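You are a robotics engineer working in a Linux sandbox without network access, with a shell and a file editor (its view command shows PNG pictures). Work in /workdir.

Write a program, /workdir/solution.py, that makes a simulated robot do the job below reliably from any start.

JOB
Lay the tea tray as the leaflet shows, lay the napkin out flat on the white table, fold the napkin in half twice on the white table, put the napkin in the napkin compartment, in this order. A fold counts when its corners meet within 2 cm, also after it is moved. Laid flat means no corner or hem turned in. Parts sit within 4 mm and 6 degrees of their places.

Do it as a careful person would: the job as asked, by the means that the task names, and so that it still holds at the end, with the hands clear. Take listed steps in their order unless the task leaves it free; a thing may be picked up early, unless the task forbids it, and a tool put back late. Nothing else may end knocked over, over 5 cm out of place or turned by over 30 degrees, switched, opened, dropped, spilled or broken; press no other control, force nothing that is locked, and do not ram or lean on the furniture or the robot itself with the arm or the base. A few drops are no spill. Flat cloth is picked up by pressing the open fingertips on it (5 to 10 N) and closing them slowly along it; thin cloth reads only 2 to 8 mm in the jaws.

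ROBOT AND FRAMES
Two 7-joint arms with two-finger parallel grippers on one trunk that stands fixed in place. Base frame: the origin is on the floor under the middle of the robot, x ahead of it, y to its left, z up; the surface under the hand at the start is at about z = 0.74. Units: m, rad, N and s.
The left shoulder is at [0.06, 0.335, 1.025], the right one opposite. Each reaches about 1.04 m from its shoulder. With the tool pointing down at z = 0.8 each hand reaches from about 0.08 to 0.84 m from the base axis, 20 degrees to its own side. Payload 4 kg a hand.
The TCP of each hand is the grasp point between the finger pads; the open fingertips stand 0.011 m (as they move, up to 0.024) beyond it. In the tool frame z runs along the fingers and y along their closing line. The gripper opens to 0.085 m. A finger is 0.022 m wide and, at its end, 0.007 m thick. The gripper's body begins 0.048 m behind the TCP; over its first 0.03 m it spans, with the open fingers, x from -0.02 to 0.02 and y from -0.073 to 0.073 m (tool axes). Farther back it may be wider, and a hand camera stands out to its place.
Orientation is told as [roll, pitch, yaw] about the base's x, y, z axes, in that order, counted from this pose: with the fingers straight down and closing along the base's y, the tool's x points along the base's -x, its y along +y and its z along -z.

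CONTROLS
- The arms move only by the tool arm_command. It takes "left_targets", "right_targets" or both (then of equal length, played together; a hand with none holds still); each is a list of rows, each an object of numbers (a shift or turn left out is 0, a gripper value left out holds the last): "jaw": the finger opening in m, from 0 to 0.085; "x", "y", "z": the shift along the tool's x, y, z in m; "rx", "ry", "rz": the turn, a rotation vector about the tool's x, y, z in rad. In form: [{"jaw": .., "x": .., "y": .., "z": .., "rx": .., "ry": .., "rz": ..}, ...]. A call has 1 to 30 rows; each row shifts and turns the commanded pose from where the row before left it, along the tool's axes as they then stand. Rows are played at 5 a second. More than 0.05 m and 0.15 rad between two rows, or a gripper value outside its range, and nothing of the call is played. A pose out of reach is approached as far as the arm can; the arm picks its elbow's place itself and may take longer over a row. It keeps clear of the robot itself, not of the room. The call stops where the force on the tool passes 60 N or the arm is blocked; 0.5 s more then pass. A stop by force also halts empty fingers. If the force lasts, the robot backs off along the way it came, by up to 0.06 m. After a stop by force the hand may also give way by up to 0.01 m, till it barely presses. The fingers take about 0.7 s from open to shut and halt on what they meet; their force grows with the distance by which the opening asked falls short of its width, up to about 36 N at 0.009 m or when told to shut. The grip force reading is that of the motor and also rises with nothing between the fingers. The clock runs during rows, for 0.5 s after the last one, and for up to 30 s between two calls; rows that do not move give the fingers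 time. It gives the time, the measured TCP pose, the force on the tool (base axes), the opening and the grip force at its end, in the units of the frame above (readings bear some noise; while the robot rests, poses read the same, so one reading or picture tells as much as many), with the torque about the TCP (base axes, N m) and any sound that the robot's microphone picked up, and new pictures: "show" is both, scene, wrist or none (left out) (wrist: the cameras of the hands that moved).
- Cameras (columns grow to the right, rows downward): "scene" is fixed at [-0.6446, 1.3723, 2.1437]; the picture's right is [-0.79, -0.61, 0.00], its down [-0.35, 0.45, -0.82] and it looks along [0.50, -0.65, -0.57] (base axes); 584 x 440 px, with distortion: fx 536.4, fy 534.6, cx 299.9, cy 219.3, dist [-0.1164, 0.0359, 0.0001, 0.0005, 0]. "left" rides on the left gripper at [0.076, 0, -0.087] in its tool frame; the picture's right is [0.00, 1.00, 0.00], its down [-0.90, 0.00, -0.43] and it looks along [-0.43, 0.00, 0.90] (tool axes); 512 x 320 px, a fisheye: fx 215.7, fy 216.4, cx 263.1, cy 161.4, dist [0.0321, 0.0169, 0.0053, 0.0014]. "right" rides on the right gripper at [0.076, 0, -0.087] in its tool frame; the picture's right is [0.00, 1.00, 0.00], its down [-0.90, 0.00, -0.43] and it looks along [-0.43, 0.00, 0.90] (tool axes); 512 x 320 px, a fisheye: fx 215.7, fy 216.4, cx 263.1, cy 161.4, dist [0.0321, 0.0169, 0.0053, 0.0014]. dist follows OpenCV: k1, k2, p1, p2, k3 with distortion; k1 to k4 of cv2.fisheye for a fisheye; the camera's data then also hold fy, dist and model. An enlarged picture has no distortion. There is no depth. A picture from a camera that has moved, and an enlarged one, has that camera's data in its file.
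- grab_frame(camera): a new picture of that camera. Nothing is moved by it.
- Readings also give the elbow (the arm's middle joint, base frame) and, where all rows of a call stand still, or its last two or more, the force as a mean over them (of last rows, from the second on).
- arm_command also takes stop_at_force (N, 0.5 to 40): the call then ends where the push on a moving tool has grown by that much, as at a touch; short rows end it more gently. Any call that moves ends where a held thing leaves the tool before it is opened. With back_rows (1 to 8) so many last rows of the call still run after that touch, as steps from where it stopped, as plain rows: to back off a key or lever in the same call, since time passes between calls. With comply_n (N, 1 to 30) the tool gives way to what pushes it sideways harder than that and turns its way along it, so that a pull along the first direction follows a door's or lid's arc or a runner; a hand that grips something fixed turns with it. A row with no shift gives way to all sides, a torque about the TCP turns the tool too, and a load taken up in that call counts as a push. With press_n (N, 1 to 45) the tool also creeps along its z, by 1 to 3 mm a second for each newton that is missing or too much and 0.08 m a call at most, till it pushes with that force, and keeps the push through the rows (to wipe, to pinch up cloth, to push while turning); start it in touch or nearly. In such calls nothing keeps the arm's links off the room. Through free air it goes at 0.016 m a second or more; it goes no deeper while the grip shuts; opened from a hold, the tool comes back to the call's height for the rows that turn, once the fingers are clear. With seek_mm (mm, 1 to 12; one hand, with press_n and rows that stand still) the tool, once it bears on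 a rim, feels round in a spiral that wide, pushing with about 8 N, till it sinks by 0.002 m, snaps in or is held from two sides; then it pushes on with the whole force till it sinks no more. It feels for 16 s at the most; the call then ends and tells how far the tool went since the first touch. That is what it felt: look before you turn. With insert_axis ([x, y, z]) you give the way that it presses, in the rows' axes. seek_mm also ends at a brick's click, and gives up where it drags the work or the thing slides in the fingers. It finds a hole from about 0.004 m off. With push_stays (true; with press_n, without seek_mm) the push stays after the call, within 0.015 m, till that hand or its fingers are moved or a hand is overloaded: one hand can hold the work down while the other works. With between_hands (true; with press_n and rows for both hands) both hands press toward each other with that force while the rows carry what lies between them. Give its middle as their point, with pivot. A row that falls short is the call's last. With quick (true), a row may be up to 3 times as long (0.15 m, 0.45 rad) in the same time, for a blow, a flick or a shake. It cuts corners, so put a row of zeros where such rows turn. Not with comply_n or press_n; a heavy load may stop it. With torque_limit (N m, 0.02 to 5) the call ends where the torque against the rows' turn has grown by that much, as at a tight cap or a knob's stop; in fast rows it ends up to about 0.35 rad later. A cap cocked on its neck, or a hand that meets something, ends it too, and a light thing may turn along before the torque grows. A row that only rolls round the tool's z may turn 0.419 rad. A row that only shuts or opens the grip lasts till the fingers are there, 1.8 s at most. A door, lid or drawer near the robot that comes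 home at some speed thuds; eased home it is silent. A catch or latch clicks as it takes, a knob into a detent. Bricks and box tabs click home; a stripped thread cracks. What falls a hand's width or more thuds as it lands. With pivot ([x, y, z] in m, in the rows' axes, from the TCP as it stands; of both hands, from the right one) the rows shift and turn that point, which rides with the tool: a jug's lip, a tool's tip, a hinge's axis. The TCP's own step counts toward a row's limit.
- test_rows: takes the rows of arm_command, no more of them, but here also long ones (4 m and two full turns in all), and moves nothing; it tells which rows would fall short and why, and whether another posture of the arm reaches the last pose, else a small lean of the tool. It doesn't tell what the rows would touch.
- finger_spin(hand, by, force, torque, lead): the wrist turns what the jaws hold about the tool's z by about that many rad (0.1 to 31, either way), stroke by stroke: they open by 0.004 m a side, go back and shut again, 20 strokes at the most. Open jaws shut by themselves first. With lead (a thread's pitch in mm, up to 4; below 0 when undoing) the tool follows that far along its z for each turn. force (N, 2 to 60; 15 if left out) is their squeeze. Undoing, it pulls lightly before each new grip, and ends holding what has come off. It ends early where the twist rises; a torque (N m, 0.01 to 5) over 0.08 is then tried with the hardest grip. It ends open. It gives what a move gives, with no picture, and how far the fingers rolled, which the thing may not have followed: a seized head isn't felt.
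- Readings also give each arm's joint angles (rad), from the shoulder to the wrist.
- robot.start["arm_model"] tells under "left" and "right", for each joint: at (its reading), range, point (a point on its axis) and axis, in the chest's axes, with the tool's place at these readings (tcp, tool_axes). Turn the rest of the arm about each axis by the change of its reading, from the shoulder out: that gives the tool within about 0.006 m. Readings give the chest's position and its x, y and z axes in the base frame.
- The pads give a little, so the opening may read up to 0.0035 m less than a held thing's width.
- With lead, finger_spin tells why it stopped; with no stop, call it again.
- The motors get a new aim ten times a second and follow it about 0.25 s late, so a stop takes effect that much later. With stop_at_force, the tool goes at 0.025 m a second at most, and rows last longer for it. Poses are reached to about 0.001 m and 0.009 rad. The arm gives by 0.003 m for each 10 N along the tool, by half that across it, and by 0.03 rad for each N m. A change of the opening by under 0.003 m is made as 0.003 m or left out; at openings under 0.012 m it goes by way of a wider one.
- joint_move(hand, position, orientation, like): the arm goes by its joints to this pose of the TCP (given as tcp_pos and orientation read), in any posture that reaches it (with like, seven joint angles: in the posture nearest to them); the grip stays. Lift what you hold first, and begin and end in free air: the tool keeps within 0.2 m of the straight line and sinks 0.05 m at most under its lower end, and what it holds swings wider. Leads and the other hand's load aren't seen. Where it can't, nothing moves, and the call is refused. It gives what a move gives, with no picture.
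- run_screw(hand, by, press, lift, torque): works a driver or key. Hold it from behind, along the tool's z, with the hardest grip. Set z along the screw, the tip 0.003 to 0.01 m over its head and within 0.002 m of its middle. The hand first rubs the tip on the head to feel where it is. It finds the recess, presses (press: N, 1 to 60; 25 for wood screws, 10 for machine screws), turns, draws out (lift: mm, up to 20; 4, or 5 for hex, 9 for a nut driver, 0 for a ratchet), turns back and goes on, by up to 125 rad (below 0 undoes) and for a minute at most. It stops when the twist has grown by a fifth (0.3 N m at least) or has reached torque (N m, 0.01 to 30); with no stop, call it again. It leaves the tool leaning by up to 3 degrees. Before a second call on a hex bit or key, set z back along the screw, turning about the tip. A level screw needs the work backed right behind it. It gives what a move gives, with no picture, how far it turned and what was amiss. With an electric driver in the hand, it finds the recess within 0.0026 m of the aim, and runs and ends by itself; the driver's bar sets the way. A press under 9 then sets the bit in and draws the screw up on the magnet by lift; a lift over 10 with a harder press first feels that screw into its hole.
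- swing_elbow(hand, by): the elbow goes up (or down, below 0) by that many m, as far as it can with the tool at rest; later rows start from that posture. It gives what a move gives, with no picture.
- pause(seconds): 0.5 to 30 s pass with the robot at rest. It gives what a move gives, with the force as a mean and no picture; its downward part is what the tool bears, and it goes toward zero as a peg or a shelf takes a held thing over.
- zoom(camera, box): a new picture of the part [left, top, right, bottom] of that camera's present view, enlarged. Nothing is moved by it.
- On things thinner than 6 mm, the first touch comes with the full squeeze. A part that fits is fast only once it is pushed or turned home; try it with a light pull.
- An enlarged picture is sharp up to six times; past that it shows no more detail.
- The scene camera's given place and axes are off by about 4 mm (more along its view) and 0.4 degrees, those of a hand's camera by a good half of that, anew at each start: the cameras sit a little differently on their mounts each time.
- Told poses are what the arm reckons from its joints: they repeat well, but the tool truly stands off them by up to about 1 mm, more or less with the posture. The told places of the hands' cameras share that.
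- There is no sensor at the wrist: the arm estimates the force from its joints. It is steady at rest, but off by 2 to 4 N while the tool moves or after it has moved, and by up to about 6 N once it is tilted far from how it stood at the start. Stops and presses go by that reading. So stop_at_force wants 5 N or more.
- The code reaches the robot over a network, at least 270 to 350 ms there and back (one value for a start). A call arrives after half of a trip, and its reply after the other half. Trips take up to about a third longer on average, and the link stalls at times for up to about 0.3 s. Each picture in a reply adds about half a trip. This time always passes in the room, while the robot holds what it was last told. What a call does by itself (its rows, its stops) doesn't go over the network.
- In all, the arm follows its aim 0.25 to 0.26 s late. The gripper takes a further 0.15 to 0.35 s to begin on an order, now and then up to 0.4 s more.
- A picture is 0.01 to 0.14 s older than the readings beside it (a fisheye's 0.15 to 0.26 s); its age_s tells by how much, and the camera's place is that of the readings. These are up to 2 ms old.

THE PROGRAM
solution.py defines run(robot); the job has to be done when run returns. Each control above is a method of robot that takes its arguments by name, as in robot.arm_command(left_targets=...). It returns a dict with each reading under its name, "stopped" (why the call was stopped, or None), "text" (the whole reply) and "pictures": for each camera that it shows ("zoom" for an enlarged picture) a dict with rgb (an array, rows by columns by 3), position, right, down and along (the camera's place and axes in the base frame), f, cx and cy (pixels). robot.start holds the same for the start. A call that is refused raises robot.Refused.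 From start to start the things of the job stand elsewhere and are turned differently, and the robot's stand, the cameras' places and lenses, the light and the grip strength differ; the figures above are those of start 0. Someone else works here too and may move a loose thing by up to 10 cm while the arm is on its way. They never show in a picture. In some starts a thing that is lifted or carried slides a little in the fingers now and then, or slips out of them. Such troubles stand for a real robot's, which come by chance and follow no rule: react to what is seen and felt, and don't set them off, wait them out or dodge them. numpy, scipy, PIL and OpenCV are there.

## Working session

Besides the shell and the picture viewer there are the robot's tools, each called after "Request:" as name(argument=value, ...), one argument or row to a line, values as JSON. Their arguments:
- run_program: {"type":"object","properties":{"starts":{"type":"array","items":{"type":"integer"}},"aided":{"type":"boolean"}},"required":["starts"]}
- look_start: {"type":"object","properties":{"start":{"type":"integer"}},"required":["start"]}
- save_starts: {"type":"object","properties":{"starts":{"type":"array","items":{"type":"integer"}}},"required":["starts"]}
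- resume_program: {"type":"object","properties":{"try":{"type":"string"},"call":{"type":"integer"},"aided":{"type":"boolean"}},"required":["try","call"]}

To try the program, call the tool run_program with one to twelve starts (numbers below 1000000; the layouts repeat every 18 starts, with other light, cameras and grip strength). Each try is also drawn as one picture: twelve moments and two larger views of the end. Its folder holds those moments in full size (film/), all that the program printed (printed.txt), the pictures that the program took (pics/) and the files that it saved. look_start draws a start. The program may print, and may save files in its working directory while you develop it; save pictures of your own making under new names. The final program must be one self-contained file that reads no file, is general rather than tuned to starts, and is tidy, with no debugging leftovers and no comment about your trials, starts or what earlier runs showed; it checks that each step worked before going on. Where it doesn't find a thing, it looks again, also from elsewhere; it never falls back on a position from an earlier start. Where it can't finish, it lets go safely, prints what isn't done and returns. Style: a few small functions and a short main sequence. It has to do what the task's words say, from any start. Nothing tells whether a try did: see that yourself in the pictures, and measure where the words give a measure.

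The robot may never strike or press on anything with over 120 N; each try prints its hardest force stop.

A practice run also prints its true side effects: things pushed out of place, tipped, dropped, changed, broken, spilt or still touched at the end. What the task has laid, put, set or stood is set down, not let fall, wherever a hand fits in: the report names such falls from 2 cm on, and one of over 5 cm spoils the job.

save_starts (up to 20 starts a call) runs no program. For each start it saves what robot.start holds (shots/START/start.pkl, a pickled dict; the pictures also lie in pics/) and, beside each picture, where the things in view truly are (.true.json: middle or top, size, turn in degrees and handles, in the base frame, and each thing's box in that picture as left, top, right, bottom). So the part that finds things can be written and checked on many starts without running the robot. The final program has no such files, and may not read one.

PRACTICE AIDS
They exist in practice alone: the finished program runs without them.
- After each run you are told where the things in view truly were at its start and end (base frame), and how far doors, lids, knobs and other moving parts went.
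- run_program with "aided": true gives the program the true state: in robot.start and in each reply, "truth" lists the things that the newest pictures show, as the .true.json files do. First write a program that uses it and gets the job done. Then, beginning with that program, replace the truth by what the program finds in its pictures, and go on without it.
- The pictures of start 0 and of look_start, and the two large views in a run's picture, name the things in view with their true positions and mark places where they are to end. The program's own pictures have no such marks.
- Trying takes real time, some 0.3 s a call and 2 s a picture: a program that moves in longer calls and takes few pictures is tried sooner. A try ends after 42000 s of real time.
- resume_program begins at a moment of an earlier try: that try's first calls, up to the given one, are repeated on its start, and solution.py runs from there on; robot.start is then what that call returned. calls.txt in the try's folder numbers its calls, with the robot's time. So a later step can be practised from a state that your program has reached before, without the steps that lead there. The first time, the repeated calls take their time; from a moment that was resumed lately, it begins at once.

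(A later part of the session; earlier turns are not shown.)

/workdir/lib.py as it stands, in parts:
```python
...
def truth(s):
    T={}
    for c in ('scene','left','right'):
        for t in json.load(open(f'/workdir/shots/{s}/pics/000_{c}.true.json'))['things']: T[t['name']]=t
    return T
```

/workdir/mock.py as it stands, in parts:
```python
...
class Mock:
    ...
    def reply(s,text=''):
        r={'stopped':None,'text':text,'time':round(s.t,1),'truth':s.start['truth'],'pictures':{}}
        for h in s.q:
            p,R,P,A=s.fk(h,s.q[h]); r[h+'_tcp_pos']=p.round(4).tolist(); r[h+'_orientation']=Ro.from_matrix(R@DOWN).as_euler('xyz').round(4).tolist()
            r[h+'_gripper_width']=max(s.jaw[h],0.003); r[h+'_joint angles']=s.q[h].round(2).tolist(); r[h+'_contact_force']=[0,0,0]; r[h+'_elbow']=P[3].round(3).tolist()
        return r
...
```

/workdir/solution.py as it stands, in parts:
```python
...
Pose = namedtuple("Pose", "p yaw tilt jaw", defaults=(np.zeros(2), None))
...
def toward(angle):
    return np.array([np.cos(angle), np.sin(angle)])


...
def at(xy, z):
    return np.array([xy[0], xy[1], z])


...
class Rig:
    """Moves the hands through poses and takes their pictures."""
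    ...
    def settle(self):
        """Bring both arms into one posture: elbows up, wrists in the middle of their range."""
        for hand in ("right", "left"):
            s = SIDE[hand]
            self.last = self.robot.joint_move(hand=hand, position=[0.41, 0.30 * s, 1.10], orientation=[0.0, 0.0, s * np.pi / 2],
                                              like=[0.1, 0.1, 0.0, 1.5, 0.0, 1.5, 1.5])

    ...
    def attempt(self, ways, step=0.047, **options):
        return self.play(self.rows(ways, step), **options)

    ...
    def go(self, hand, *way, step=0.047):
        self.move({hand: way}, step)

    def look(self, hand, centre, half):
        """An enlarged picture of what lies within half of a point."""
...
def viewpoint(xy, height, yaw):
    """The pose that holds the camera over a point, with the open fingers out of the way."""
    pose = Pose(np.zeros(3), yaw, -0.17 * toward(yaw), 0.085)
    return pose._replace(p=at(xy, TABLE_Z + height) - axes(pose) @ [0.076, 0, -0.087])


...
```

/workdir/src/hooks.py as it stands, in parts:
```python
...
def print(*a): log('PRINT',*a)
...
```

```bash
cd /workdir; cat src/cloth.py
```

```text
# ---------------------------------------------------------------- seeing the napkin

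NAPKIN = 0.272                # the length of a hem
ONE_LAYER, TWO_LAYERS, ALL_LAYERS = 0.0011, 0.0022, 0.002   # the least that the jaws read on such a pleat

STILL = {"z": 1e-4}

Tip = namedtuple("Tip", "xy inward angle")
# A place to pinch: the heading of the closing line, the turn to follow, and the side whose finger is to stand still.
Spot = namedtuple("Spot", "xy closing turn anchor", defaults=(0.0, np.zeros(2)))


class Cloth:
    """The napkin's outline in a map of the table."""

    def __init__(self, plan):
        r, g, b = plan.colours().transpose(2, 0, 1)
        mask = ((b < 0.83 * r) & (g - b > 0.58 * (r - b)) & (g - b < 0.9 * (r - b)) & (r > 0.25)).astype(np.uint8)
        mask = cv2.morphologyEx(mask, cv2.MORPH_OPEN, np.ones((3, 3), np.uint8))
        mask = cv2.morphologyEx(mask, cv2.MORPH_CLOSE, cv2.getStructuringElement(cv2.MORPH_ELLIPSE, (13, 13)))
        contour = max(cv2.findContours(mask, cv2.RETR_EXTERNAL, cv2.CHAIN_APPROX_NONE)[0], key=cv2.contourArea, default=None)
        if contour is None or cv2.contourArea(contour) * plan.res ** 2 < 0.002:
            raise Setback("the napkin is not in view")
        self.inside = plan.xy[cv2.drawContours(0 * mask, [contour], -1, 1, -1) > 0]
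        self.outline = plan.xy[contour[:, 0, 1], contour[:, 0, 0]]
        self.centre = self.inside.mean(0)
        self.cell = plan.res ** 2
        self.area = len(self.inside) * self.cell

    def tip_at(self, xy, radius=0.03):
        near = self.inside[norm(self.inside - xy) < radius]
        return Tip(xy, unit(near.mean(0) - xy), 2 * len(near) * self.cell / radius ** 2)

    def tips(self):
        """The outline's outer bends, the sharpest first."""
        hull = cv2.convexHull(self.outline.astype(np.float32))[:, 0].astype(float)
        tips = []
        for tip in sorted(map(self.tip_at, hull), key=lambda t: t.angle):
            if all(norm(tip.xy - t.xy) > 0.04 for t in tips):
                tips.append(tip)
        return tips

    def tip_far_from(self, xy):
        return self.tip_at(self.outline[np.argmax(norm(self.outline - xy))])

    def corners(self):
        """Where the lines along the four sides meet, in order round the napkin."""
        corners = cv2.boxPoints(cv2.minAreaRect(self.outline.astype(np.float32))).astype(float)
        for _ in range(2):
            lines = []
            for a, b in zip(corners, np.roll(corners, -1, 0)):
                way = unit(b - a)
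                across = np.array([-way[1], way[0]])
                s, t = (self.outline - a) @ way, (self.outline - a) @ across
                on_side = (abs(t) < 0.03) & (s > 0.02) & (s < norm(b - a) - 0.02)
                slope, shift = np.polyfit(s[on_side], t[on_side], 1) if on_side.sum() > 20 else (0, 0)
                lines.append((across - slope * way, (across - slope * way) @ a + shift))
            corners = np.array([np.linalg.solve([m[0], n[0]], [m[1], n[1]]) for m, n in zip(lines[-1:] + lines, lines)])
        return corners

    def misfit(self, width, length):
        """How far the outline is from a rectangle of this size: at its corners, along its sides and in its size."""
        corners = self.corners()
        sides = norm(corners - np.roll(corners, 1, 0))
        quad = corners.astype(np.float32)
        return (max(norm(self.outline - c).min() for c in corners),
                max(abs(cv2.pointPolygonTest(quad, tuple(p), True)) for p in self.outline[::5]),
                abs(np.sort(sides) - [width, width, length, length]).max())

    def is_flat(self):
        return all(np.less(self.misfit(NAPKIN, NAPKIN), [0.008, 0.009, 0.012]))

    def hems(self):
        """Pairs of corners that show a whole hem between them."""
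        tips = [t for t in self.tips() if 1.1 < t.angle < 2.0]
        return [(a, b) for a in tips for b in tips
                if a.xy[1] > b.xy[1] and abs(norm(a.xy - b.xy) - NAPKIN) < 0.025 and abs(a.inward @ b.inward) < 0.5
                and min(a.inward @ unit(b.xy - a.xy), b.inward @ unit(a.xy - b.xy)) > 0.45]

    def middle_line(self, way):
        """The middles of the two opposite sides that lie most nearly along way from each other, the leading one first."""
        corners = self.corners()
        middles = (corners + np.roll(corners, 1, 0)) / 2
        k = np.argmax([unit(m - corners.mean(0)) @ way for m in middles])
        return middles[k], middles[k - 2]


# ---------------------------------------------------------------- handling the napkin

def fingertips_on(xy, z, yaw, pitch):
    pose = Pose(np.zeros(3), yaw, pitch * toward(yaw))
    return pose._replace(p=at(xy, z + 0.011 * abs(np.sin(pitch))) - TIPS * axes(pose)[:, 2])


def tip_spot(tip, inward=None, deeper=0.0):
    """Where to pinch a tip so that both fingers press on it; it is to be turned until it points inward."""
    inset = np.clip(0.026 / np.tan(min(tip.angle, 2.5) / 2), 0.026, 0.04) + deeper
    turn = 0.0 if inward is None else wrap(heading(inward) - heading(tip.inward))
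    return Spot(tip.xy + inset * tip.inward, heading(tip.inward) + np.pi / 2, turn)


class Napkin:
    """Spreads, folds and stows the napkin, on the free table between the tray and the table's left end."""

    def __init__(self, rig, tray):
        self.rig, self.tray = rig, tray
        self.front, self.back = tray[0] - 0.17, tray[0] + 0.14
        self.right = tray[1] + 0.18
        self.middle = np.array([tray[0], self.right + NAPKIN / 2])
        self.lane = np.clip(0.46, self.front + 0.09, self.back - 0.12)

    def parked(self, hand):
        return Pose(np.array([0.42, 0.58 if hand == "left" else self.tray[1] - 0.08, 1.0]), SIDE[hand] * np.pi, jaw=0.085)

    def see(self, hand, xy, half, z=TABLE_Z + 0.002):
        self.rig.go(hand, viewpoint(xy, min(0.46, 0.1 + 1.4 * half), SIDE[hand] * np.pi))
        return Cloth(Plan(self.rig.look(hand, at(xy, z), half), xy, half, z))

    def find(self):
        """Find the whole napkin, with both hands empty."""
        xy = self.middle + 0.05 * Y
        self.rig.move({"left": [viewpoint(xy, 0.46, np.pi)], "right": [self.parked("right")]})
        return Cloth(Plan(self.rig.look("left", at(xy, TABLE_Z), 0.3), xy, 0.33, TABLE_Z + 0.002))

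    def room(self, pose):
        """How far a hand keeps from the leaflet behind and from the things on the tray."""
        balls, radii = hand_balls(pose), HAND_BALLS[:, 3]
        leaflet = 0.82 * (self.back + 0.04 - balls[:, 0]) + 0.57 * (balls[:, 2] - TABLE_Z)
        low, high = at(self.tray + [0.07, -0.1], 0), at(self.tray + [0.135, 0.1], TABLE_Z + 0.105)
        return (np.minimum(leaflet, norm(balls - np.clip(balls, low, high))) - radii).min()

    def grips(self, hand, spot, z):
        """The poses in which a hand can pinch a spot, each with a cost."""
        grips = []
        for yaw in wrap(spot.closing + np.pi / 2, 0, np.pi) + np.pi * np.arange(-3, 4):
            for pitch in np.radians(np.arange(-40, 41, 4)):
                pose = fingertips_on(spot.xy, z, yaw, pitch)
                twist = abs(yaw - mid_yaw(hand, pose)), abs(yaw + spot.turn - mid_yaw(hand, pose))
                if twist[0] < 2.8 and NEAR < norm(arm_span(hand, pose)) < REACH and self.room(pose) > 0.005:
                    grips.append((abs(pitch) + 0.03 * twist[0] + 3 * max(0, twist[1] - 2.5), pose))
        if not grips:
            raise Setback(f"the napkin is out of the {hand} hand's reach")
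        return grips

    def choose_grips(self, spots, z, holder=None):
        options = {h: self.grips(h, s, z) for h, s in spots.items()}
        if holder:
            options[holder] = [(0, self.rig.pose(holder))]
        if len(options) == 1:
            return {h: min(grips, key=lambda g: g[0])[1] for h, grips in options.items()}
        pairs = [(a[0] + b[0] + 40 * max(0, 0.02 - hand_gap(a[1], b[1])), a[1], b[1]) for a in options["left"] for b in options["right"]]
        best = dict(zip(HANDS, min(pairs, key=lambda p: p[0])[1:]))
        return {h: best[h] for h in spots}

    def pinch(self, spots, jaw=0.036, press=7, holder=None, z=TABLE_Z + 0.001):
        """Press the open fingertips on the spots and shut them slowly; tells the poses in which the hands are to carry."""
        rig = self.rig
        grips = self.choose_grips(spots, z, holder)
        places = {**{h: rig.pose(h) for h in HANDS if h == holder}, **grips}
        span = places["left"].p - places["right"].p if len(places) == 2 else np.zeros(3)
        rows, ways = {}, {}
        for hand, grip in grips.items():
            R = axes(grip)
            touch = grip._replace(p=grip.p + R[:, 2] * 1.3 * jaw ** 2, jaw=jaw)
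            aside = SIDE[hand] * unit(span)[:2]
            ways[hand] = [shifted(touch, 0.05 * aside, 0.13), raised(touch, 0.05), raised(touch, 0.012), raised(touch, 0.001)]
            give = R[:2, 1] @ (spots[hand].anchor - aside) * jaw / 16
            rows[hand] = [STILL] * 6 + [{**STILL, "jaw": float(j), "y": float(give)} for j in np.linspace(jaw, 0, 9)[1:]] + [STILL] * 2
        rig.move(ways)
        rig.play(rows, press_n=press)
        rig.attempt({h: [raised(rig.pose(h), 0.03)] for h in grips})
        self.check_hold(grips)
        return {h: Pose(rig.pose(h).p, grips[h].yaw + spots[h].turn) for h in grips}

    def part_fingers(self, hands, jaw, press, anchor=np.zeros(2)):
        """Press the fingertips on the cloth and open them along it, then lift them off."""
        rig = self.rig
        jaws = np.linspace(0.012, jaw, 7)
        rows = {}
        for hand in hands:
            give = -axes(rig.pose(hand))[:2, 1] @ anchor * jaw / 14
            rows[hand] = [STILL] * 5 + [{"jaw": float(j), "y": float(give), "z": float(z)} for j, z in zip(jaws, np.diff(1.5 * jaws ** 2, prepend=0))] + [STILL]
        rig.play(rows, press_n=press)
        rig.attempt({h: [raised(rig.pose(h), 0.05)] for h in hands})

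    def iron(self, hand, spot, jaw=0.08, press=8):
        touch = self.choose_grips({hand: spot}, TABLE_Z + 0.002)[hand]._replace(jaw=0.0)
        self.rig.go(hand, raised(touch, 0.07), raised(touch, 0.015), raised(touch, 0.001))
        self.part_fingers([hand], jaw, press, spot.anchor)

    def check_hold(self, hands, least=ONE_LAYER):
        for hand in hands:
            if self.rig.width(hand) < least:
                raise Setback(f"the {hand} hand has no hold of the napkin")

    def span(self):
        return norm(self.rig.pose("left").p - self.rig.pose("right").p)

    def stretch(self, span):
        """Part the hands up to this span, or till the cloth is taut."""
        left, right = (self.rig.pose(h) for h in HANDS)
        away = unit(left.p - right.p)[:2]
        if span > self.span() + 0.005:
            if self.rig.attempt({"left": [shifted(left, away * (span - self.span()))]}, step=0.01, stop_at_force=5):
                self.check_hold(HANDS)
                self.rig.go("left", shifted(self.rig.pose("left"), -0.012 * away))

    def drape(self, ends, way, length, span=None, run=None):
        """Hang the cloth from the hands and draw it onto the table, so that it trails taut behind their end poses."""
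        rig = self.rig
        run = run or length + 0.08
        slack = run - length
        slope = [(run, length + 0.005), (run - 0.6 * slack - 0.02, length - 0.02), (0.4 * slack + 0.02, 0.02), (0, 0)]
        paths = {h: [end._replace(p=at(end.p[:2] - back * way, TABLE_Z + TIPS + 0.012 + up)) for back, up in slope] for h, end in ends.items()}
        rig.move({h: [raised(rig.pose(h), 0.4 * length if len(ends) == 2 else length), paths[h][0]] for h in ends})
        self.check_hold(ends)
        if span:
            before = self.span()
            self.stretch(span)
            paths["left"] = [shifted(pose, (self.span() - before) * Y) for pose in paths["left"]]
        rig.move({h: path[1:] for h, path in paths.items()}, step=0.03)

    def let_go(self, hands, way=(0, 0), jaw=0.04):
        poses = {h: self.rig.pose(h)._replace(jaw=jaw) for h in hands}
        self.rig.move({h: [p, shifted(p, 0.004 * np.array(way)), shifted(p, 0.02 * np.array(way), 0.08)] for h, p in poses.items()})

    def side_by_side(self, carry, x, y_right):
        """End poses for both hands in a line along y, as far apart as they are now."""
        ys = {"right": y_right, "left": y_right + self.span() - 0.002}
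        return {h: pose._replace(p=np.array([x, ys[h], 0])) for h, pose in carry.items()}

    def smooth(self, way):
        """Draw the trailing hem back and apart with the fingertips, which flattens the ridge left along the leading one."""
        rig = self.rig
        spots = {h: Spot(rig.pose(h).p[:2] - 0.215 * way - 0.008 * SIDE[h] * Y, 0.0) for h in HANDS}
        grips = self.choose_grips(spots, TABLE_Z + 0.002)
        rig.move({h: [raised(g, 0.05)._replace(jaw=0.02), raised(g, 0.012), raised(g, 0.001)] for h, g in grips.items()})
        slides = {h: row_between(g._replace(jaw=None), shifted(g, (0.003 * SIDE[h] * Y - 0.045 * way) / 8)) for h, g in grips.items()}
        rig.play({h: [STILL] * 4 + [row] * 8 for h, row in slides.items()}, press_n=5)
        rig.attempt({h: [raised(rig.pose(h), 0.08)] for h in HANDS})

    def spread_by_hem(self, carry, way, span):
        x = self.back - 0.005 if way[0] > 0 else self.front + 0.02
        self.drape(self.side_by_side(carry, x, self.right + (NAPKIN - span) / 2), way, NAPKIN - 0.03, span)
        self.let_go(HANDS, way)
        self.smooth(way)

    def untangle(self, cloth):
        """The tip that trails behind a hand is a corner, and behind a corner trails the opposite one. Laid down by
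        these two the napkin is a triangle, whose apex shares a hem with either."""
        rig = self.rig
        tip = min(cloth.tips(), key=lambda t: t.angle + 20 * max(0, self.right - t.xy[1], self.front - t.xy[0], t.xy[0] - self.back))
        end = np.array([self.lane, self.right + 0.4])
        for last in (False, False, True):
            carry = self.pinch({"left": tip_spot(tip, -Y)})
            self.drape({"left": carry["left"]._replace(p=at(end, 0))}, Y, 0.35)
            tip = self.see("right", end - 0.29 * Y, 0.17).tip_far_from(end)
            if last or norm(tip.xy - end) > 0.315:
                break
            self.let_go(["left"], Y)
            rig.go("right", self.parked("right"))
        carry.update(self.pinch({"right": tip_spot(tip, Y)}, holder="left"))
        ends = self.side_by_side(carry, max(self.front + 0.02, 0.35), self.right + 0.02)
        self.drape(ends, -X, 0.175, 0.325)
        self.let_go(["left"], -X)
        base = (ends["left"].p + ends["right"].p)[:2] / 2
        apex = self.see("left", base + 0.1 * X, 0.2).tip_far_from(base - X)
        carry = {"right": carry["right"]._replace(yaw=carry["right"].yaw + np.pi / 4)}
        self.spread_by_hem({**carry, **self.pinch({"left": tip_spot(apex, -X - Y)}, holder="right")}, X, 0.22)

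    def lay_again(self, hem):
        along = unit(hem[0].xy - hem[1].xy)
        across = np.array([along[1], -along[0]])
        side = np.sign((hem[0].inward + hem[1].inward) @ across)
        spots = {h: Spot(tip.xy - 0.015 * SIDE[h] * along + 0.023 * side * across, heading(across), -heading(across)) for h, tip in zip(HANDS, hem)}
        self.spread_by_hem(self.pinch(spots), -side * X, NAPKIN - 0.03)

    def fold_once(self, cloth):
        """Pinch up both ends of the middle line and lay the napkin down doubled behind it."""
        ends = cloth.middle_line(Y)
        along = unit(ends[0] - ends[1])
        closing = heading(along) - np.pi / 2
        carry = self.pinch({h: Spot(xy - 0.016 * SIDE[h] * along, closing, -closing) for h, xy in zip(HANDS, ends)}, jaw=0.04)
        self.drape(self.side_by_side(carry, np.clip(0.54, self.front + 0.14, self.back - 0.08), self.right + 0.016), X, 0.12)
        self.let_go(HANDS, X)

    def fold_twice(self, strip):
        """The same across the doubled napkin; a wide, firm pinch takes both layers."""
        ends = strip.middle_line(X)
        along = unit(ends[0] - ends[1])
        self.pinch({h: Spot(xy - 0.018 * SIDE[h] * along, heading(along) + np.pi / 2) for h, xy in zip(HANDS, ends)}, jaw=0.066, press=19)
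        self.check_hold(["right"], TWO_LAYERS)
        shift = (self.right + 0.06 - strip.centre[1]) * Y
        self.drape({h: shifted(self.rig.pose(h), shift - 0.001 * SIDE[h] * along) for h in HANDS}, -Y, 0.11)
        self.let_go(HANDS, -Y)

    def stow(self, square):
        """Take the last crease, which still stands up, and slide the napkin over the tray's rim."""
        rig = self.rig
        crease, hem = square.middle_line(-Y)
        inward = unit(hem - crease)
        spot = Spot(crease + 0.012 * inward, heading(inward), np.pi / 2 - heading(inward))
        grip = self.choose_grips({"right": spot}, TABLE_Z + 0.006)["right"]._replace(jaw=0.055)
        rig.go("right", raised(grip, 0.08), raised(grip, 0.02), grip)
        rig.play({"right": [{"jaw": j} for j in (0.04, 0.025, 0.012, 0.0, 0.0)]})
        self.check_hold(["right"])
        place = self.tray + [-0.06, -0.05]
        stops = [(spot.xy - 0.03 * Y, 0.033), ((place[0], self.tray[1] + 0.11), 0.035), (place + 0.05 * Y, 0.03), (place, 0.014)]
        rig.go("right", *[Pose(at(xy, TABLE_Z + TIPS + up), grip.yaw + spot.turn) for xy, up in stops], step=0.015)
        self.check_hold(["right"])
        self.let_go(["right"], -Y)

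    def recover(self):
        """Lay down whatever the hands still hold, well inside the table, and clear them."""
        rig = self.rig
        holding = [h for h in HANDS if ONE_LAYER <= rig.width(h) < 0.015]
        for hand in HANDS:
            if hand not in holding:
                rig.attempt({hand: [raised(rig.pose(hand), 0.002)._replace(jaw=0.04)]})
                rig.attempt({hand: [raised(rig.pose(hand), max(0, 0.9 - rig.pose(hand).p[2])), self.parked(hand)]})
        if holding:
            poses = {h: rig.pose(h) for h in holding}
            centre = np.mean([p.p for p in poses.values()], 0)
            if centre[2] > TABLE_Z + 0.08:
                shift = self.middle - centre[:2]
                rig.attempt({h: [shifted(p, shift), shifted(p, shift, TABLE_Z + 0.05 - p.p[2])] for h, p in poses.items()})
            rig.attempt({h: [rig.pose(h)._replace(jaw=0.04), raised(rig.pose(h), 0.1)] for h in holding})

    def spread(self):
        relaid = 0
        for _ in range(8):
            try:
                cloth = self.find()
                if cloth.is_flat():
                    return cloth
                hems = sorted(cloth.hems(), key=lambda h: abs(unit(h[0].xy - h[1].xy)[0]) + abs(h[0].angle - 1.57) + abs(h[1].angle - 1.57))
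                relaid = relaid + 1 if hems and relaid < 3 else 0
                if relaid:
                    self.lay_again(hems[0])
                else:
                    self.untangle(cloth)
            except Setback as setback:
                print("Spreading the napkin:", setback)
                self.recover()
        raise Setback("the napkin would not lie flat")
```

```bash
cd /workdir; cat src/hooks.py; cat src/m2.py; cat mk.sh lib.py show.sh mont.py; nproc
```

```text
# ---- development hooks
import time, os, builtins
T0=time.time(); N=[0]; RIG=[None]
def log(*a):
    with open('log.txt','a') as f: builtins.print(*a,file=f)
def print(*a): log('PRINT',*a)
def tr(rig,name):
    t=[t for t in (getattr(rig,'reply',{}).get('truth') or rig.robot.start.get('truth') or []) if t['name']==name]
    return t[0] if t else None
def variant(n):
    for k in range(1000):
        try: os.mkdir(f'/workdir/tmp/var/{k}'); return k%n
        except FileExistsError: pass
def rep(rig,tag,hands=HANDS):
    r=rig.last
    log(tag,'t',r.get('time'),'real %.0f'%(time.time()-T0),*[f"| {h[0]} jaw {1000*r[h+'_gripper_width']:.1f} p {np.round(r[h+'_tcp_pos'],3).tolist()} yaw {np.degrees(rig.pose(h).yaw):.0f} tilt {np.degrees(norm(rig.pose(h).tilt)):.0f} F {np.round(r[h+'_contact_force']).astype(int).tolist()}" for h in hands])
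def hook(cls,name,before=None,after=None):
    f=getattr(cls,name)
    def g(self,*a,**k):
        if before: before(self,*a,**k)
        r=f(self,*a,**k)
        if after: after(self,r,*a,**k)
        return r
    setattr(cls,name,g)
hook(Rig,'__init__',after=lambda s,r,*a: RIG.__setitem__(0,s))
def _played(s,r,*a,**k):
    if r: log('  STOPPED',r[:110])
    for l in s.last['text'].split('\n'):
        if 'out of reach' in l: log('  REACH',l[:200])
hook(Rig,'play',after=_played)
def corner_note(n):
    c=np.array(n['own_corners']); d=norm(c[:,None]-c[None])
    if d.max()<0.08: return 'open %.2f SPREAD %.0f'%(n['lies_open'],1000*d.max()),np.round(1000*(c-c.mean(0))[:,:2]).astype(int).tolist(),np.round(c.mean(0),3).tolist()
    if n['lies_open']>0.4 and np.sort(d,1)[:,1].max()<0.05:
        pr=[(i,j) for i in range(4) for j in range(i) if d[i,j]<0.05]
        return 'open %.2f PAIRS'%n['lies_open'],[(i,j,np.round(1000*(c[i]-c[j])[:2]).astype(int).tolist()) for i,j in pr],np.round(c.mean(0),3).tolist()
    return 'open %.2f'%n['lies_open'],c.tolist()
def _cloth(s,r,plan):
    im=np.ascontiguousarray(np.clip(plan.colours()[...,::-1]*170,0,255).astype(np.uint8))
    ij=lambda q:tuple(int(round(v)) for v in ((np.array(q[:2])-plan.xy[0,0])/plan.res)[::-1])
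    for q in s.outline[::4]: cv2.circle(im,ij(q),0,(0,0,255))
    n=tr(RIG[0],'napkin')
    if n:
        for k,q in enumerate(n['own_corners']): cv2.circle(im,ij(q),4,(255,0,0),1); cv2.putText(im,str(k),tuple(np.add(ij(q),(5,0)).tolist()),0,0.5,(255,0,0))
    lo=np.maximum(np.array(ij(s.outline.min(0)))-30,0); hi=np.array(ij(s.outline.max(0)))+30
    cv2.imwrite(f'v{N[0]:02d}.png',im[lo[1]:hi[1],lo[0]:hi[0]])
    log('VIEW',N[0],'area %.2f'%(s.area/NAPKIN**2),'sides',np.round(1000*norm(s.corners()-np.roll(s.corners(),1,0))).astype(int).tolist(),'misfit',np.round(1000*np.array(s.misfit(NAPKIN,NAPKIN))).astype(int).tolist()[:2],(corner_note(n),n['top_z']) if n else '')
    N[0]+=1
PEEK=[0]
if 'Cloth' in globals():
    hook(Napkin,'check_hold',before=lambda s,hands,*a: PEEK[0] and not a and peek3(s.rig,list(hands)[0]))
    hook(Cloth,'__init__',after=_cloth)
    hook(Napkin,'check_hold',before=lambda s,hands,*a: rep(s.rig,'  hold',list(hands)))
    hook(Napkin,'drape',after=lambda s,r,ends,*a,**k: rep(s.rig,'  laid',list(ends)))
    hook(Napkin,'stretch',after=lambda s,r,span: log('  stretch to %.3f got %.3f'%(span,s.span())))
    for _n in ('untangle','lay_again'): hook(Napkin,_n,before=lambda s,*a,_n=_n: log('DO',_n))
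def peek(rig,tag,cam='right',xy=None,half=0.13,save=False):
    if save:
        pic=rig.look(cam,at(xy,0.75),half); cv2.imwrite(f'v{N[0]:02d}.png',pic['rgb'][...,::-1]); N[0]+=1
    else: rig.reply=rig.robot.grab_frame(camera=cam)
    n=tr(rig,'napkin'); log('  peek',tag,corner_note(n) if n else None,n and n['top_z'])
def peek3(rig,cam):
    rig.reply=rig.robot.grab_frame(camera=cam); n=tr(rig,'napkin')
    log('  corners-hand',np.round(1000*(np.array(n['own_corners'])-rig.pose(cam).p)).astype(int).tolist())
class True_:
    def __init__(s,rig,cloth): s.c=np.array(tr(rig,'napkin')['own_corners'])[:,:2]; s.cloth=cloth
def run(robot):
    v=variant(4); two=v%2; lean=(0,0.8)[v//2]
    log('VARIANT two',two,'lean',lean)
    rig = Rig(robot)
    tray=np.array(tr(rig,'white table')['top'][:2])-[0.14,0.2]
    rig.settle()
    nap=Napkin(rig,tray)
    try:
        cloth=nap.spread()
        log('FLAT')
        c=np.array(tr(rig,'napkin')['own_corners'])[:,:2]
        log('seen-true centre',np.round(1000*(cloth.corners().mean(0)-c.mean(0)),1))
        cloth.corners=lambda: c-0.002*X
        nap.fold_once(cloth)
        strip=nap.find()
        c=np.array(tr(rig,'napkin')['own_corners'])[:,:2]
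        ends=np.array(strip.middle_line(X)); along = unit(ends[0] - ends[1]); across=np.array([-along[1],along[0]])
        err=(c.mean(0)-ends[1])@across; log('true-seen middle %.1f'%(1000*err))
        ends=ends+(err+(0.008,0.004)[v//2])*across
        PEEK[0]=1
        if two:
            nap.pinch({h: Spot(xy - 0.018 * SIDE[h] * along, heading(across)) for h, xy in zip(HANDS, ends)}, jaw=0.066, press=22)
            hands=HANDS
        else:
            rig.go('left',nap.parked('left'))
            nap.pinch({'right': Spot(ends.mean(0), heading(across))}, jaw=0.066, press=22)
            hands=['right']
        shift = (nap.right + 0.06 - strip.centre[1]) * Y
        nap.drape({h: shifted(rig.pose(h), shift) for h in hands}, -Y, 0.11, lean=lean)
        PEEK[0]=0
        nap.let_go(hands,-Y)
        rig.go('left',nap.parked('left'))
        sq=nap.see('right',np.array([strip.centre[0],nap.right+0.1]),0.14)
        nap.stow(sq)
        nap.see('right',nap.tray-0.06*X,0.17)
    except Setback as e:
        log('SETBACK',e)
    rep(rig,'end')
#!/bin/bash
cd /workdir; rm -rf tmp/var; mkdir -p tmp/var; chmod 777 tmp/var
cat $(for f in core "$@"; do echo src/$f.py; done) > solution.py; python3 -m py_compile solution.py; date
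import json,glob,cv2,numpy as np,sys
def load(f):
    d=json.load(open(f[:-4]+'.json')); d={k:(np.array(v) if isinstance(v,list) else v) for k,v in d.items()}
    d['rgb']=np.ascontiguousarray(cv2.imread(f)[...,::-1]); return d
def src(*names):
    g={}; exec(''.join(open(f'/workdir/src/{n}.py').read() for n in names),g); return g
def truth(s):
    T={}
    for c in ('scene','left','right'):
        for t in json.load(open(f'/workdir/shots/{s}/pics/000_{c}.true.json'))['things']: T[t['name']]=t
    return T
#!/bin/bash
# show.sh N [cols] [size]: last N runs
cd /workdir; date
ds=$(ls -d runs/*|tail -$1)
python3 mont.py ${2:-4} ${3:-0} $(for d in $ds; do ls $d/v*.png; done)
echo $ds
import sys,cv2,numpy as np,glob
def mont(files,out,cols=3,size=None,label=True):
    ims=[]
    for f in files:
        im=cv2.imread(f) if isinstance(f,str) else f
        if size: 
            s=size/max(im.shape[:2]); im=cv2.resize(im,None,fx=s,fy=s,interpolation=cv2.INTER_AREA if s<1 else cv2.INTER_CUBIC)
        if label and isinstance(f,str): cv2.putText(im,f.split('/')[-1][:-4],(3,14),0,0.45,(0,0,255),1)
        ims.append(im)
    h=max(i.shape[0] for i in ims); w=max(i.shape[1] for i in ims)
    rows=(len(ims)+cols-1)//cols
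    M=np.zeros((rows*h,min(cols,len(ims))*w,3),np.uint8)
    for k,im in enumerate(ims):
        M[k//cols*h:k//cols*h+im.shape[0],k%cols*w:k%cols*w+im.shape[1]]=im
    cv2.imwrite(out,M)
if __name__=='__main__':
    cols=int(sys.argv[1]); size=int(sys.argv[2])
    mont(sys.argv[3:],'tmp/a.png',cols,size or None)
2
```

```bash
cd /workdir; ls runs | tr '\n' ' '; ls shots/0 shots/0/pics; python3 - <<'E'
import json,lib,numpy as np
for s in (0,1,2):
    T=lib.truth(s)
    for k,t in T.items(): print(s,json.dumps({a:b for a,b in t.items() if a not in('box',)})[:260])
    if s==0: print()
    if s==0: break
E
python3 mont.py 2 0 start0/pics/000_scene.png start0/pics/000_right.png
```

```text
002_start1 003_start7 004_start7 005_start7 006_start1 006_start14 006_start7 006_start9 007_start7 008_start0 008_start1 008_start12 008_start13 008_start14 008_start16 008_start8 008_start9 009_start12 010_start12 011_start12 012_start12 013_start12 014_start12 015_start12 016_start12 017_start12 018_start12 019_start12 020_start12 021_start0 021_start1 021_start2 021_start3 021_start4 021_start5 021_start6 021_start7 022_start12 023_start12 024_start12 025_start12 026_start12 027_start12 028_start12 029_start12 030_start0 030_start1 030_start2 030_start3 030_start4 030_start5 030_start6 030_start7 031_start12 032_start12 033_start7 shots/0:
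pics
start.pkl

shots/0/pics:
000_left.json
000_left.png
000_left.true.json
000_right.json
000_right.png
000_right.true.json
000_scene.json
000_scene.png
000_scene.true.json
0 {"name": "coaster", "centre": [0.31, -0.322, 0.748], "size": [0.058, 0.058, 0.016], "yaw": 69.0, "tilt": 0, "foot_top_z": [0.74, 0.756]}
0 {"name": "teacup", "centre": [0.455, -0.35, 0.773], "size": [0.055, 0.054, 0.066], "yaw": 64.0, "tilt": 0, "foot_top_z": [0.74, 0.806]}
0 {"name": "teacup cover", "centre": [0.455, -0.486, 0.753], "size": [0.056, 0.056, 0.027], "yaw": 114.0, "tilt": 0, "foot_top_z": [0.74, 0.767]}
0 {"name": "sugar pot", "centre": [0.655, -0.3, 0.761], "size": [0.05, 0.049, 0.042], "yaw": -74.0, "tilt": 0, "foot_top_z": [0.74, 0.782]}
0 {"name": "sugar pot lid", "centre": [0.302, -0.48, 0.753], "size": [0.05, 0.05, 0.027], "yaw": 175.0, "tilt": 0, "foot_top_z": [0.74, 0.767]}
0 {"name": "creamer", "centre": [0.635, -0.384, 0.766], "size": [0.04, 0.04, 0.052], "yaw": 82.0, "tilt": 0, "foot_top_z": [0.74, 0.792]}
0 {"name": "napkin", "centre": [0.447, 0.116, 0.761], "corners": [[0.367, 0.141, 0.741], [0.416, 0.037, 0.763], [0.509, 0.051, 0.753], [0.466, 0.205, 0.743]], "top_z": 0.804, "own_corners": [[0.492, 0.134, 0.741], [0.442, 0.212, 0.745], [0.367, 0.141, 0.741], [0
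0 {"name": "white table", "top": [0.595, 0.07, 0.74], "size": [1.38, 0.68], "yaw": 90.0}
0 {"name": "napkin compartment", "top": [0.395, -0.13, 0.746], "size": [0.224, 0.198], "yaw": -90.0}
0 {"name": "leaflet", "centre": [0.773, 0.061, 0.873], "size": [0.42, 0.193, 0.265], "yaw": -95.0, "tilt": 0, "foot_top_z": [0.74, 1.005]}
0 {"name": "tea tray", "centre": [0.455, -0.13, 0.749], "size": [0.24, 0.335, 0.018], "yaw": -90.0, "tilt": 0, "foot_top_z": [0.74, 0.758]}
```

View /workdir/tmp/a.png

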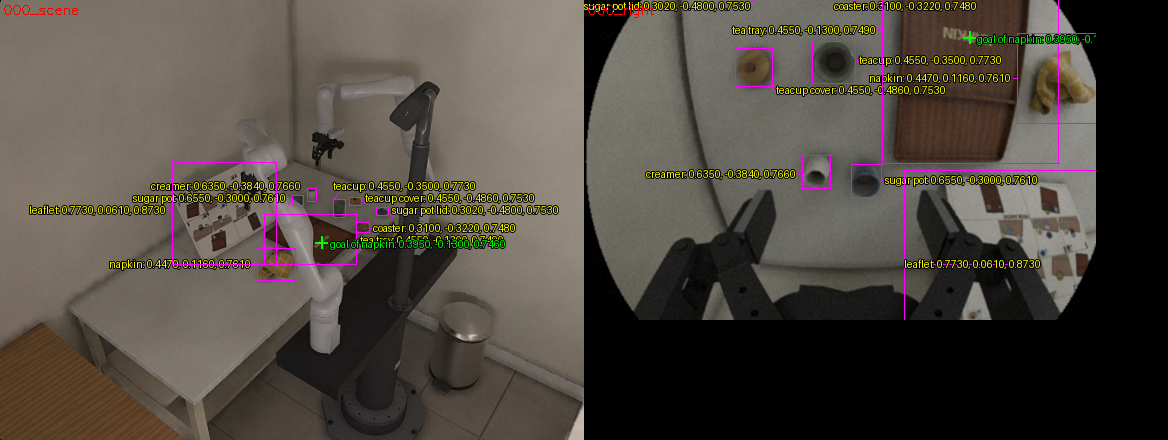

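```bash
cd /workdir; cat > src/s1.py <<'E'
import pickle
def run(robot):
    rig=Rig(robot); out={}
    T={t['name']:t for t in robot.start['truth']}
    rig.settle()
    rig.go('left',Pose(np.array([0.42,0.5,1.05]),np.pi,jaw=0.085))
    def shot(tag,pose,xy,half,z=0.75):
        rig.attempt({'right':[pose]})
        out[tag]=rig.look('right',at(xy,z),half)
        T.update({t['name']:t for t in rig.reply['truth']})
    shot('wide',viewpoint((0.5,-0.2),0.46,-np.pi),(0.52,-0.16),0.33)
    tray=np.array(T['tea tray']['centre'][:2])
    for k,(yaw,h) in enumerate([(-1.5*np.pi,0.32),(-np.pi,0.42),(-0.5*np.pi,0.32)]):
        shot('cal%d'%k,viewpoint(tray,h,yaw),tray,0.22)
    lf=np.array(T['leaflet']['centre'])
    shot('leaf',Pose(np.array([0.42,-0.15,1.12]),-0.6,0.45*toward(0.2),0.085),lf[:2],0.24,lf[2])
    c=tray+[0.06,-0.27]
    shot('parts',viewpoint((min(c[0],0.6),c[1]+0.03),0.46,-np.pi),c,0.33)
    for n in ('coaster','teacup','teacup cover','sugar pot','sugar pot lid','creamer'):
        p=np.array(T[n]['centre'][:2])
        q=np.array([min(p[0],0.72),max(p[1],tray[1]-0.37)])
        shot(n,viewpoint(q,0.27,-np.pi),p,0.07,0.76)
    pickle.dump((out,T),open('data.pkl','wb'))
E
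./mk.sh hooks s1; python3 - <<'E'
import re
s=open('/workdir/solution.py').read(); print(len(s))
E
```

```text
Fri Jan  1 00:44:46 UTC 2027
13931
```

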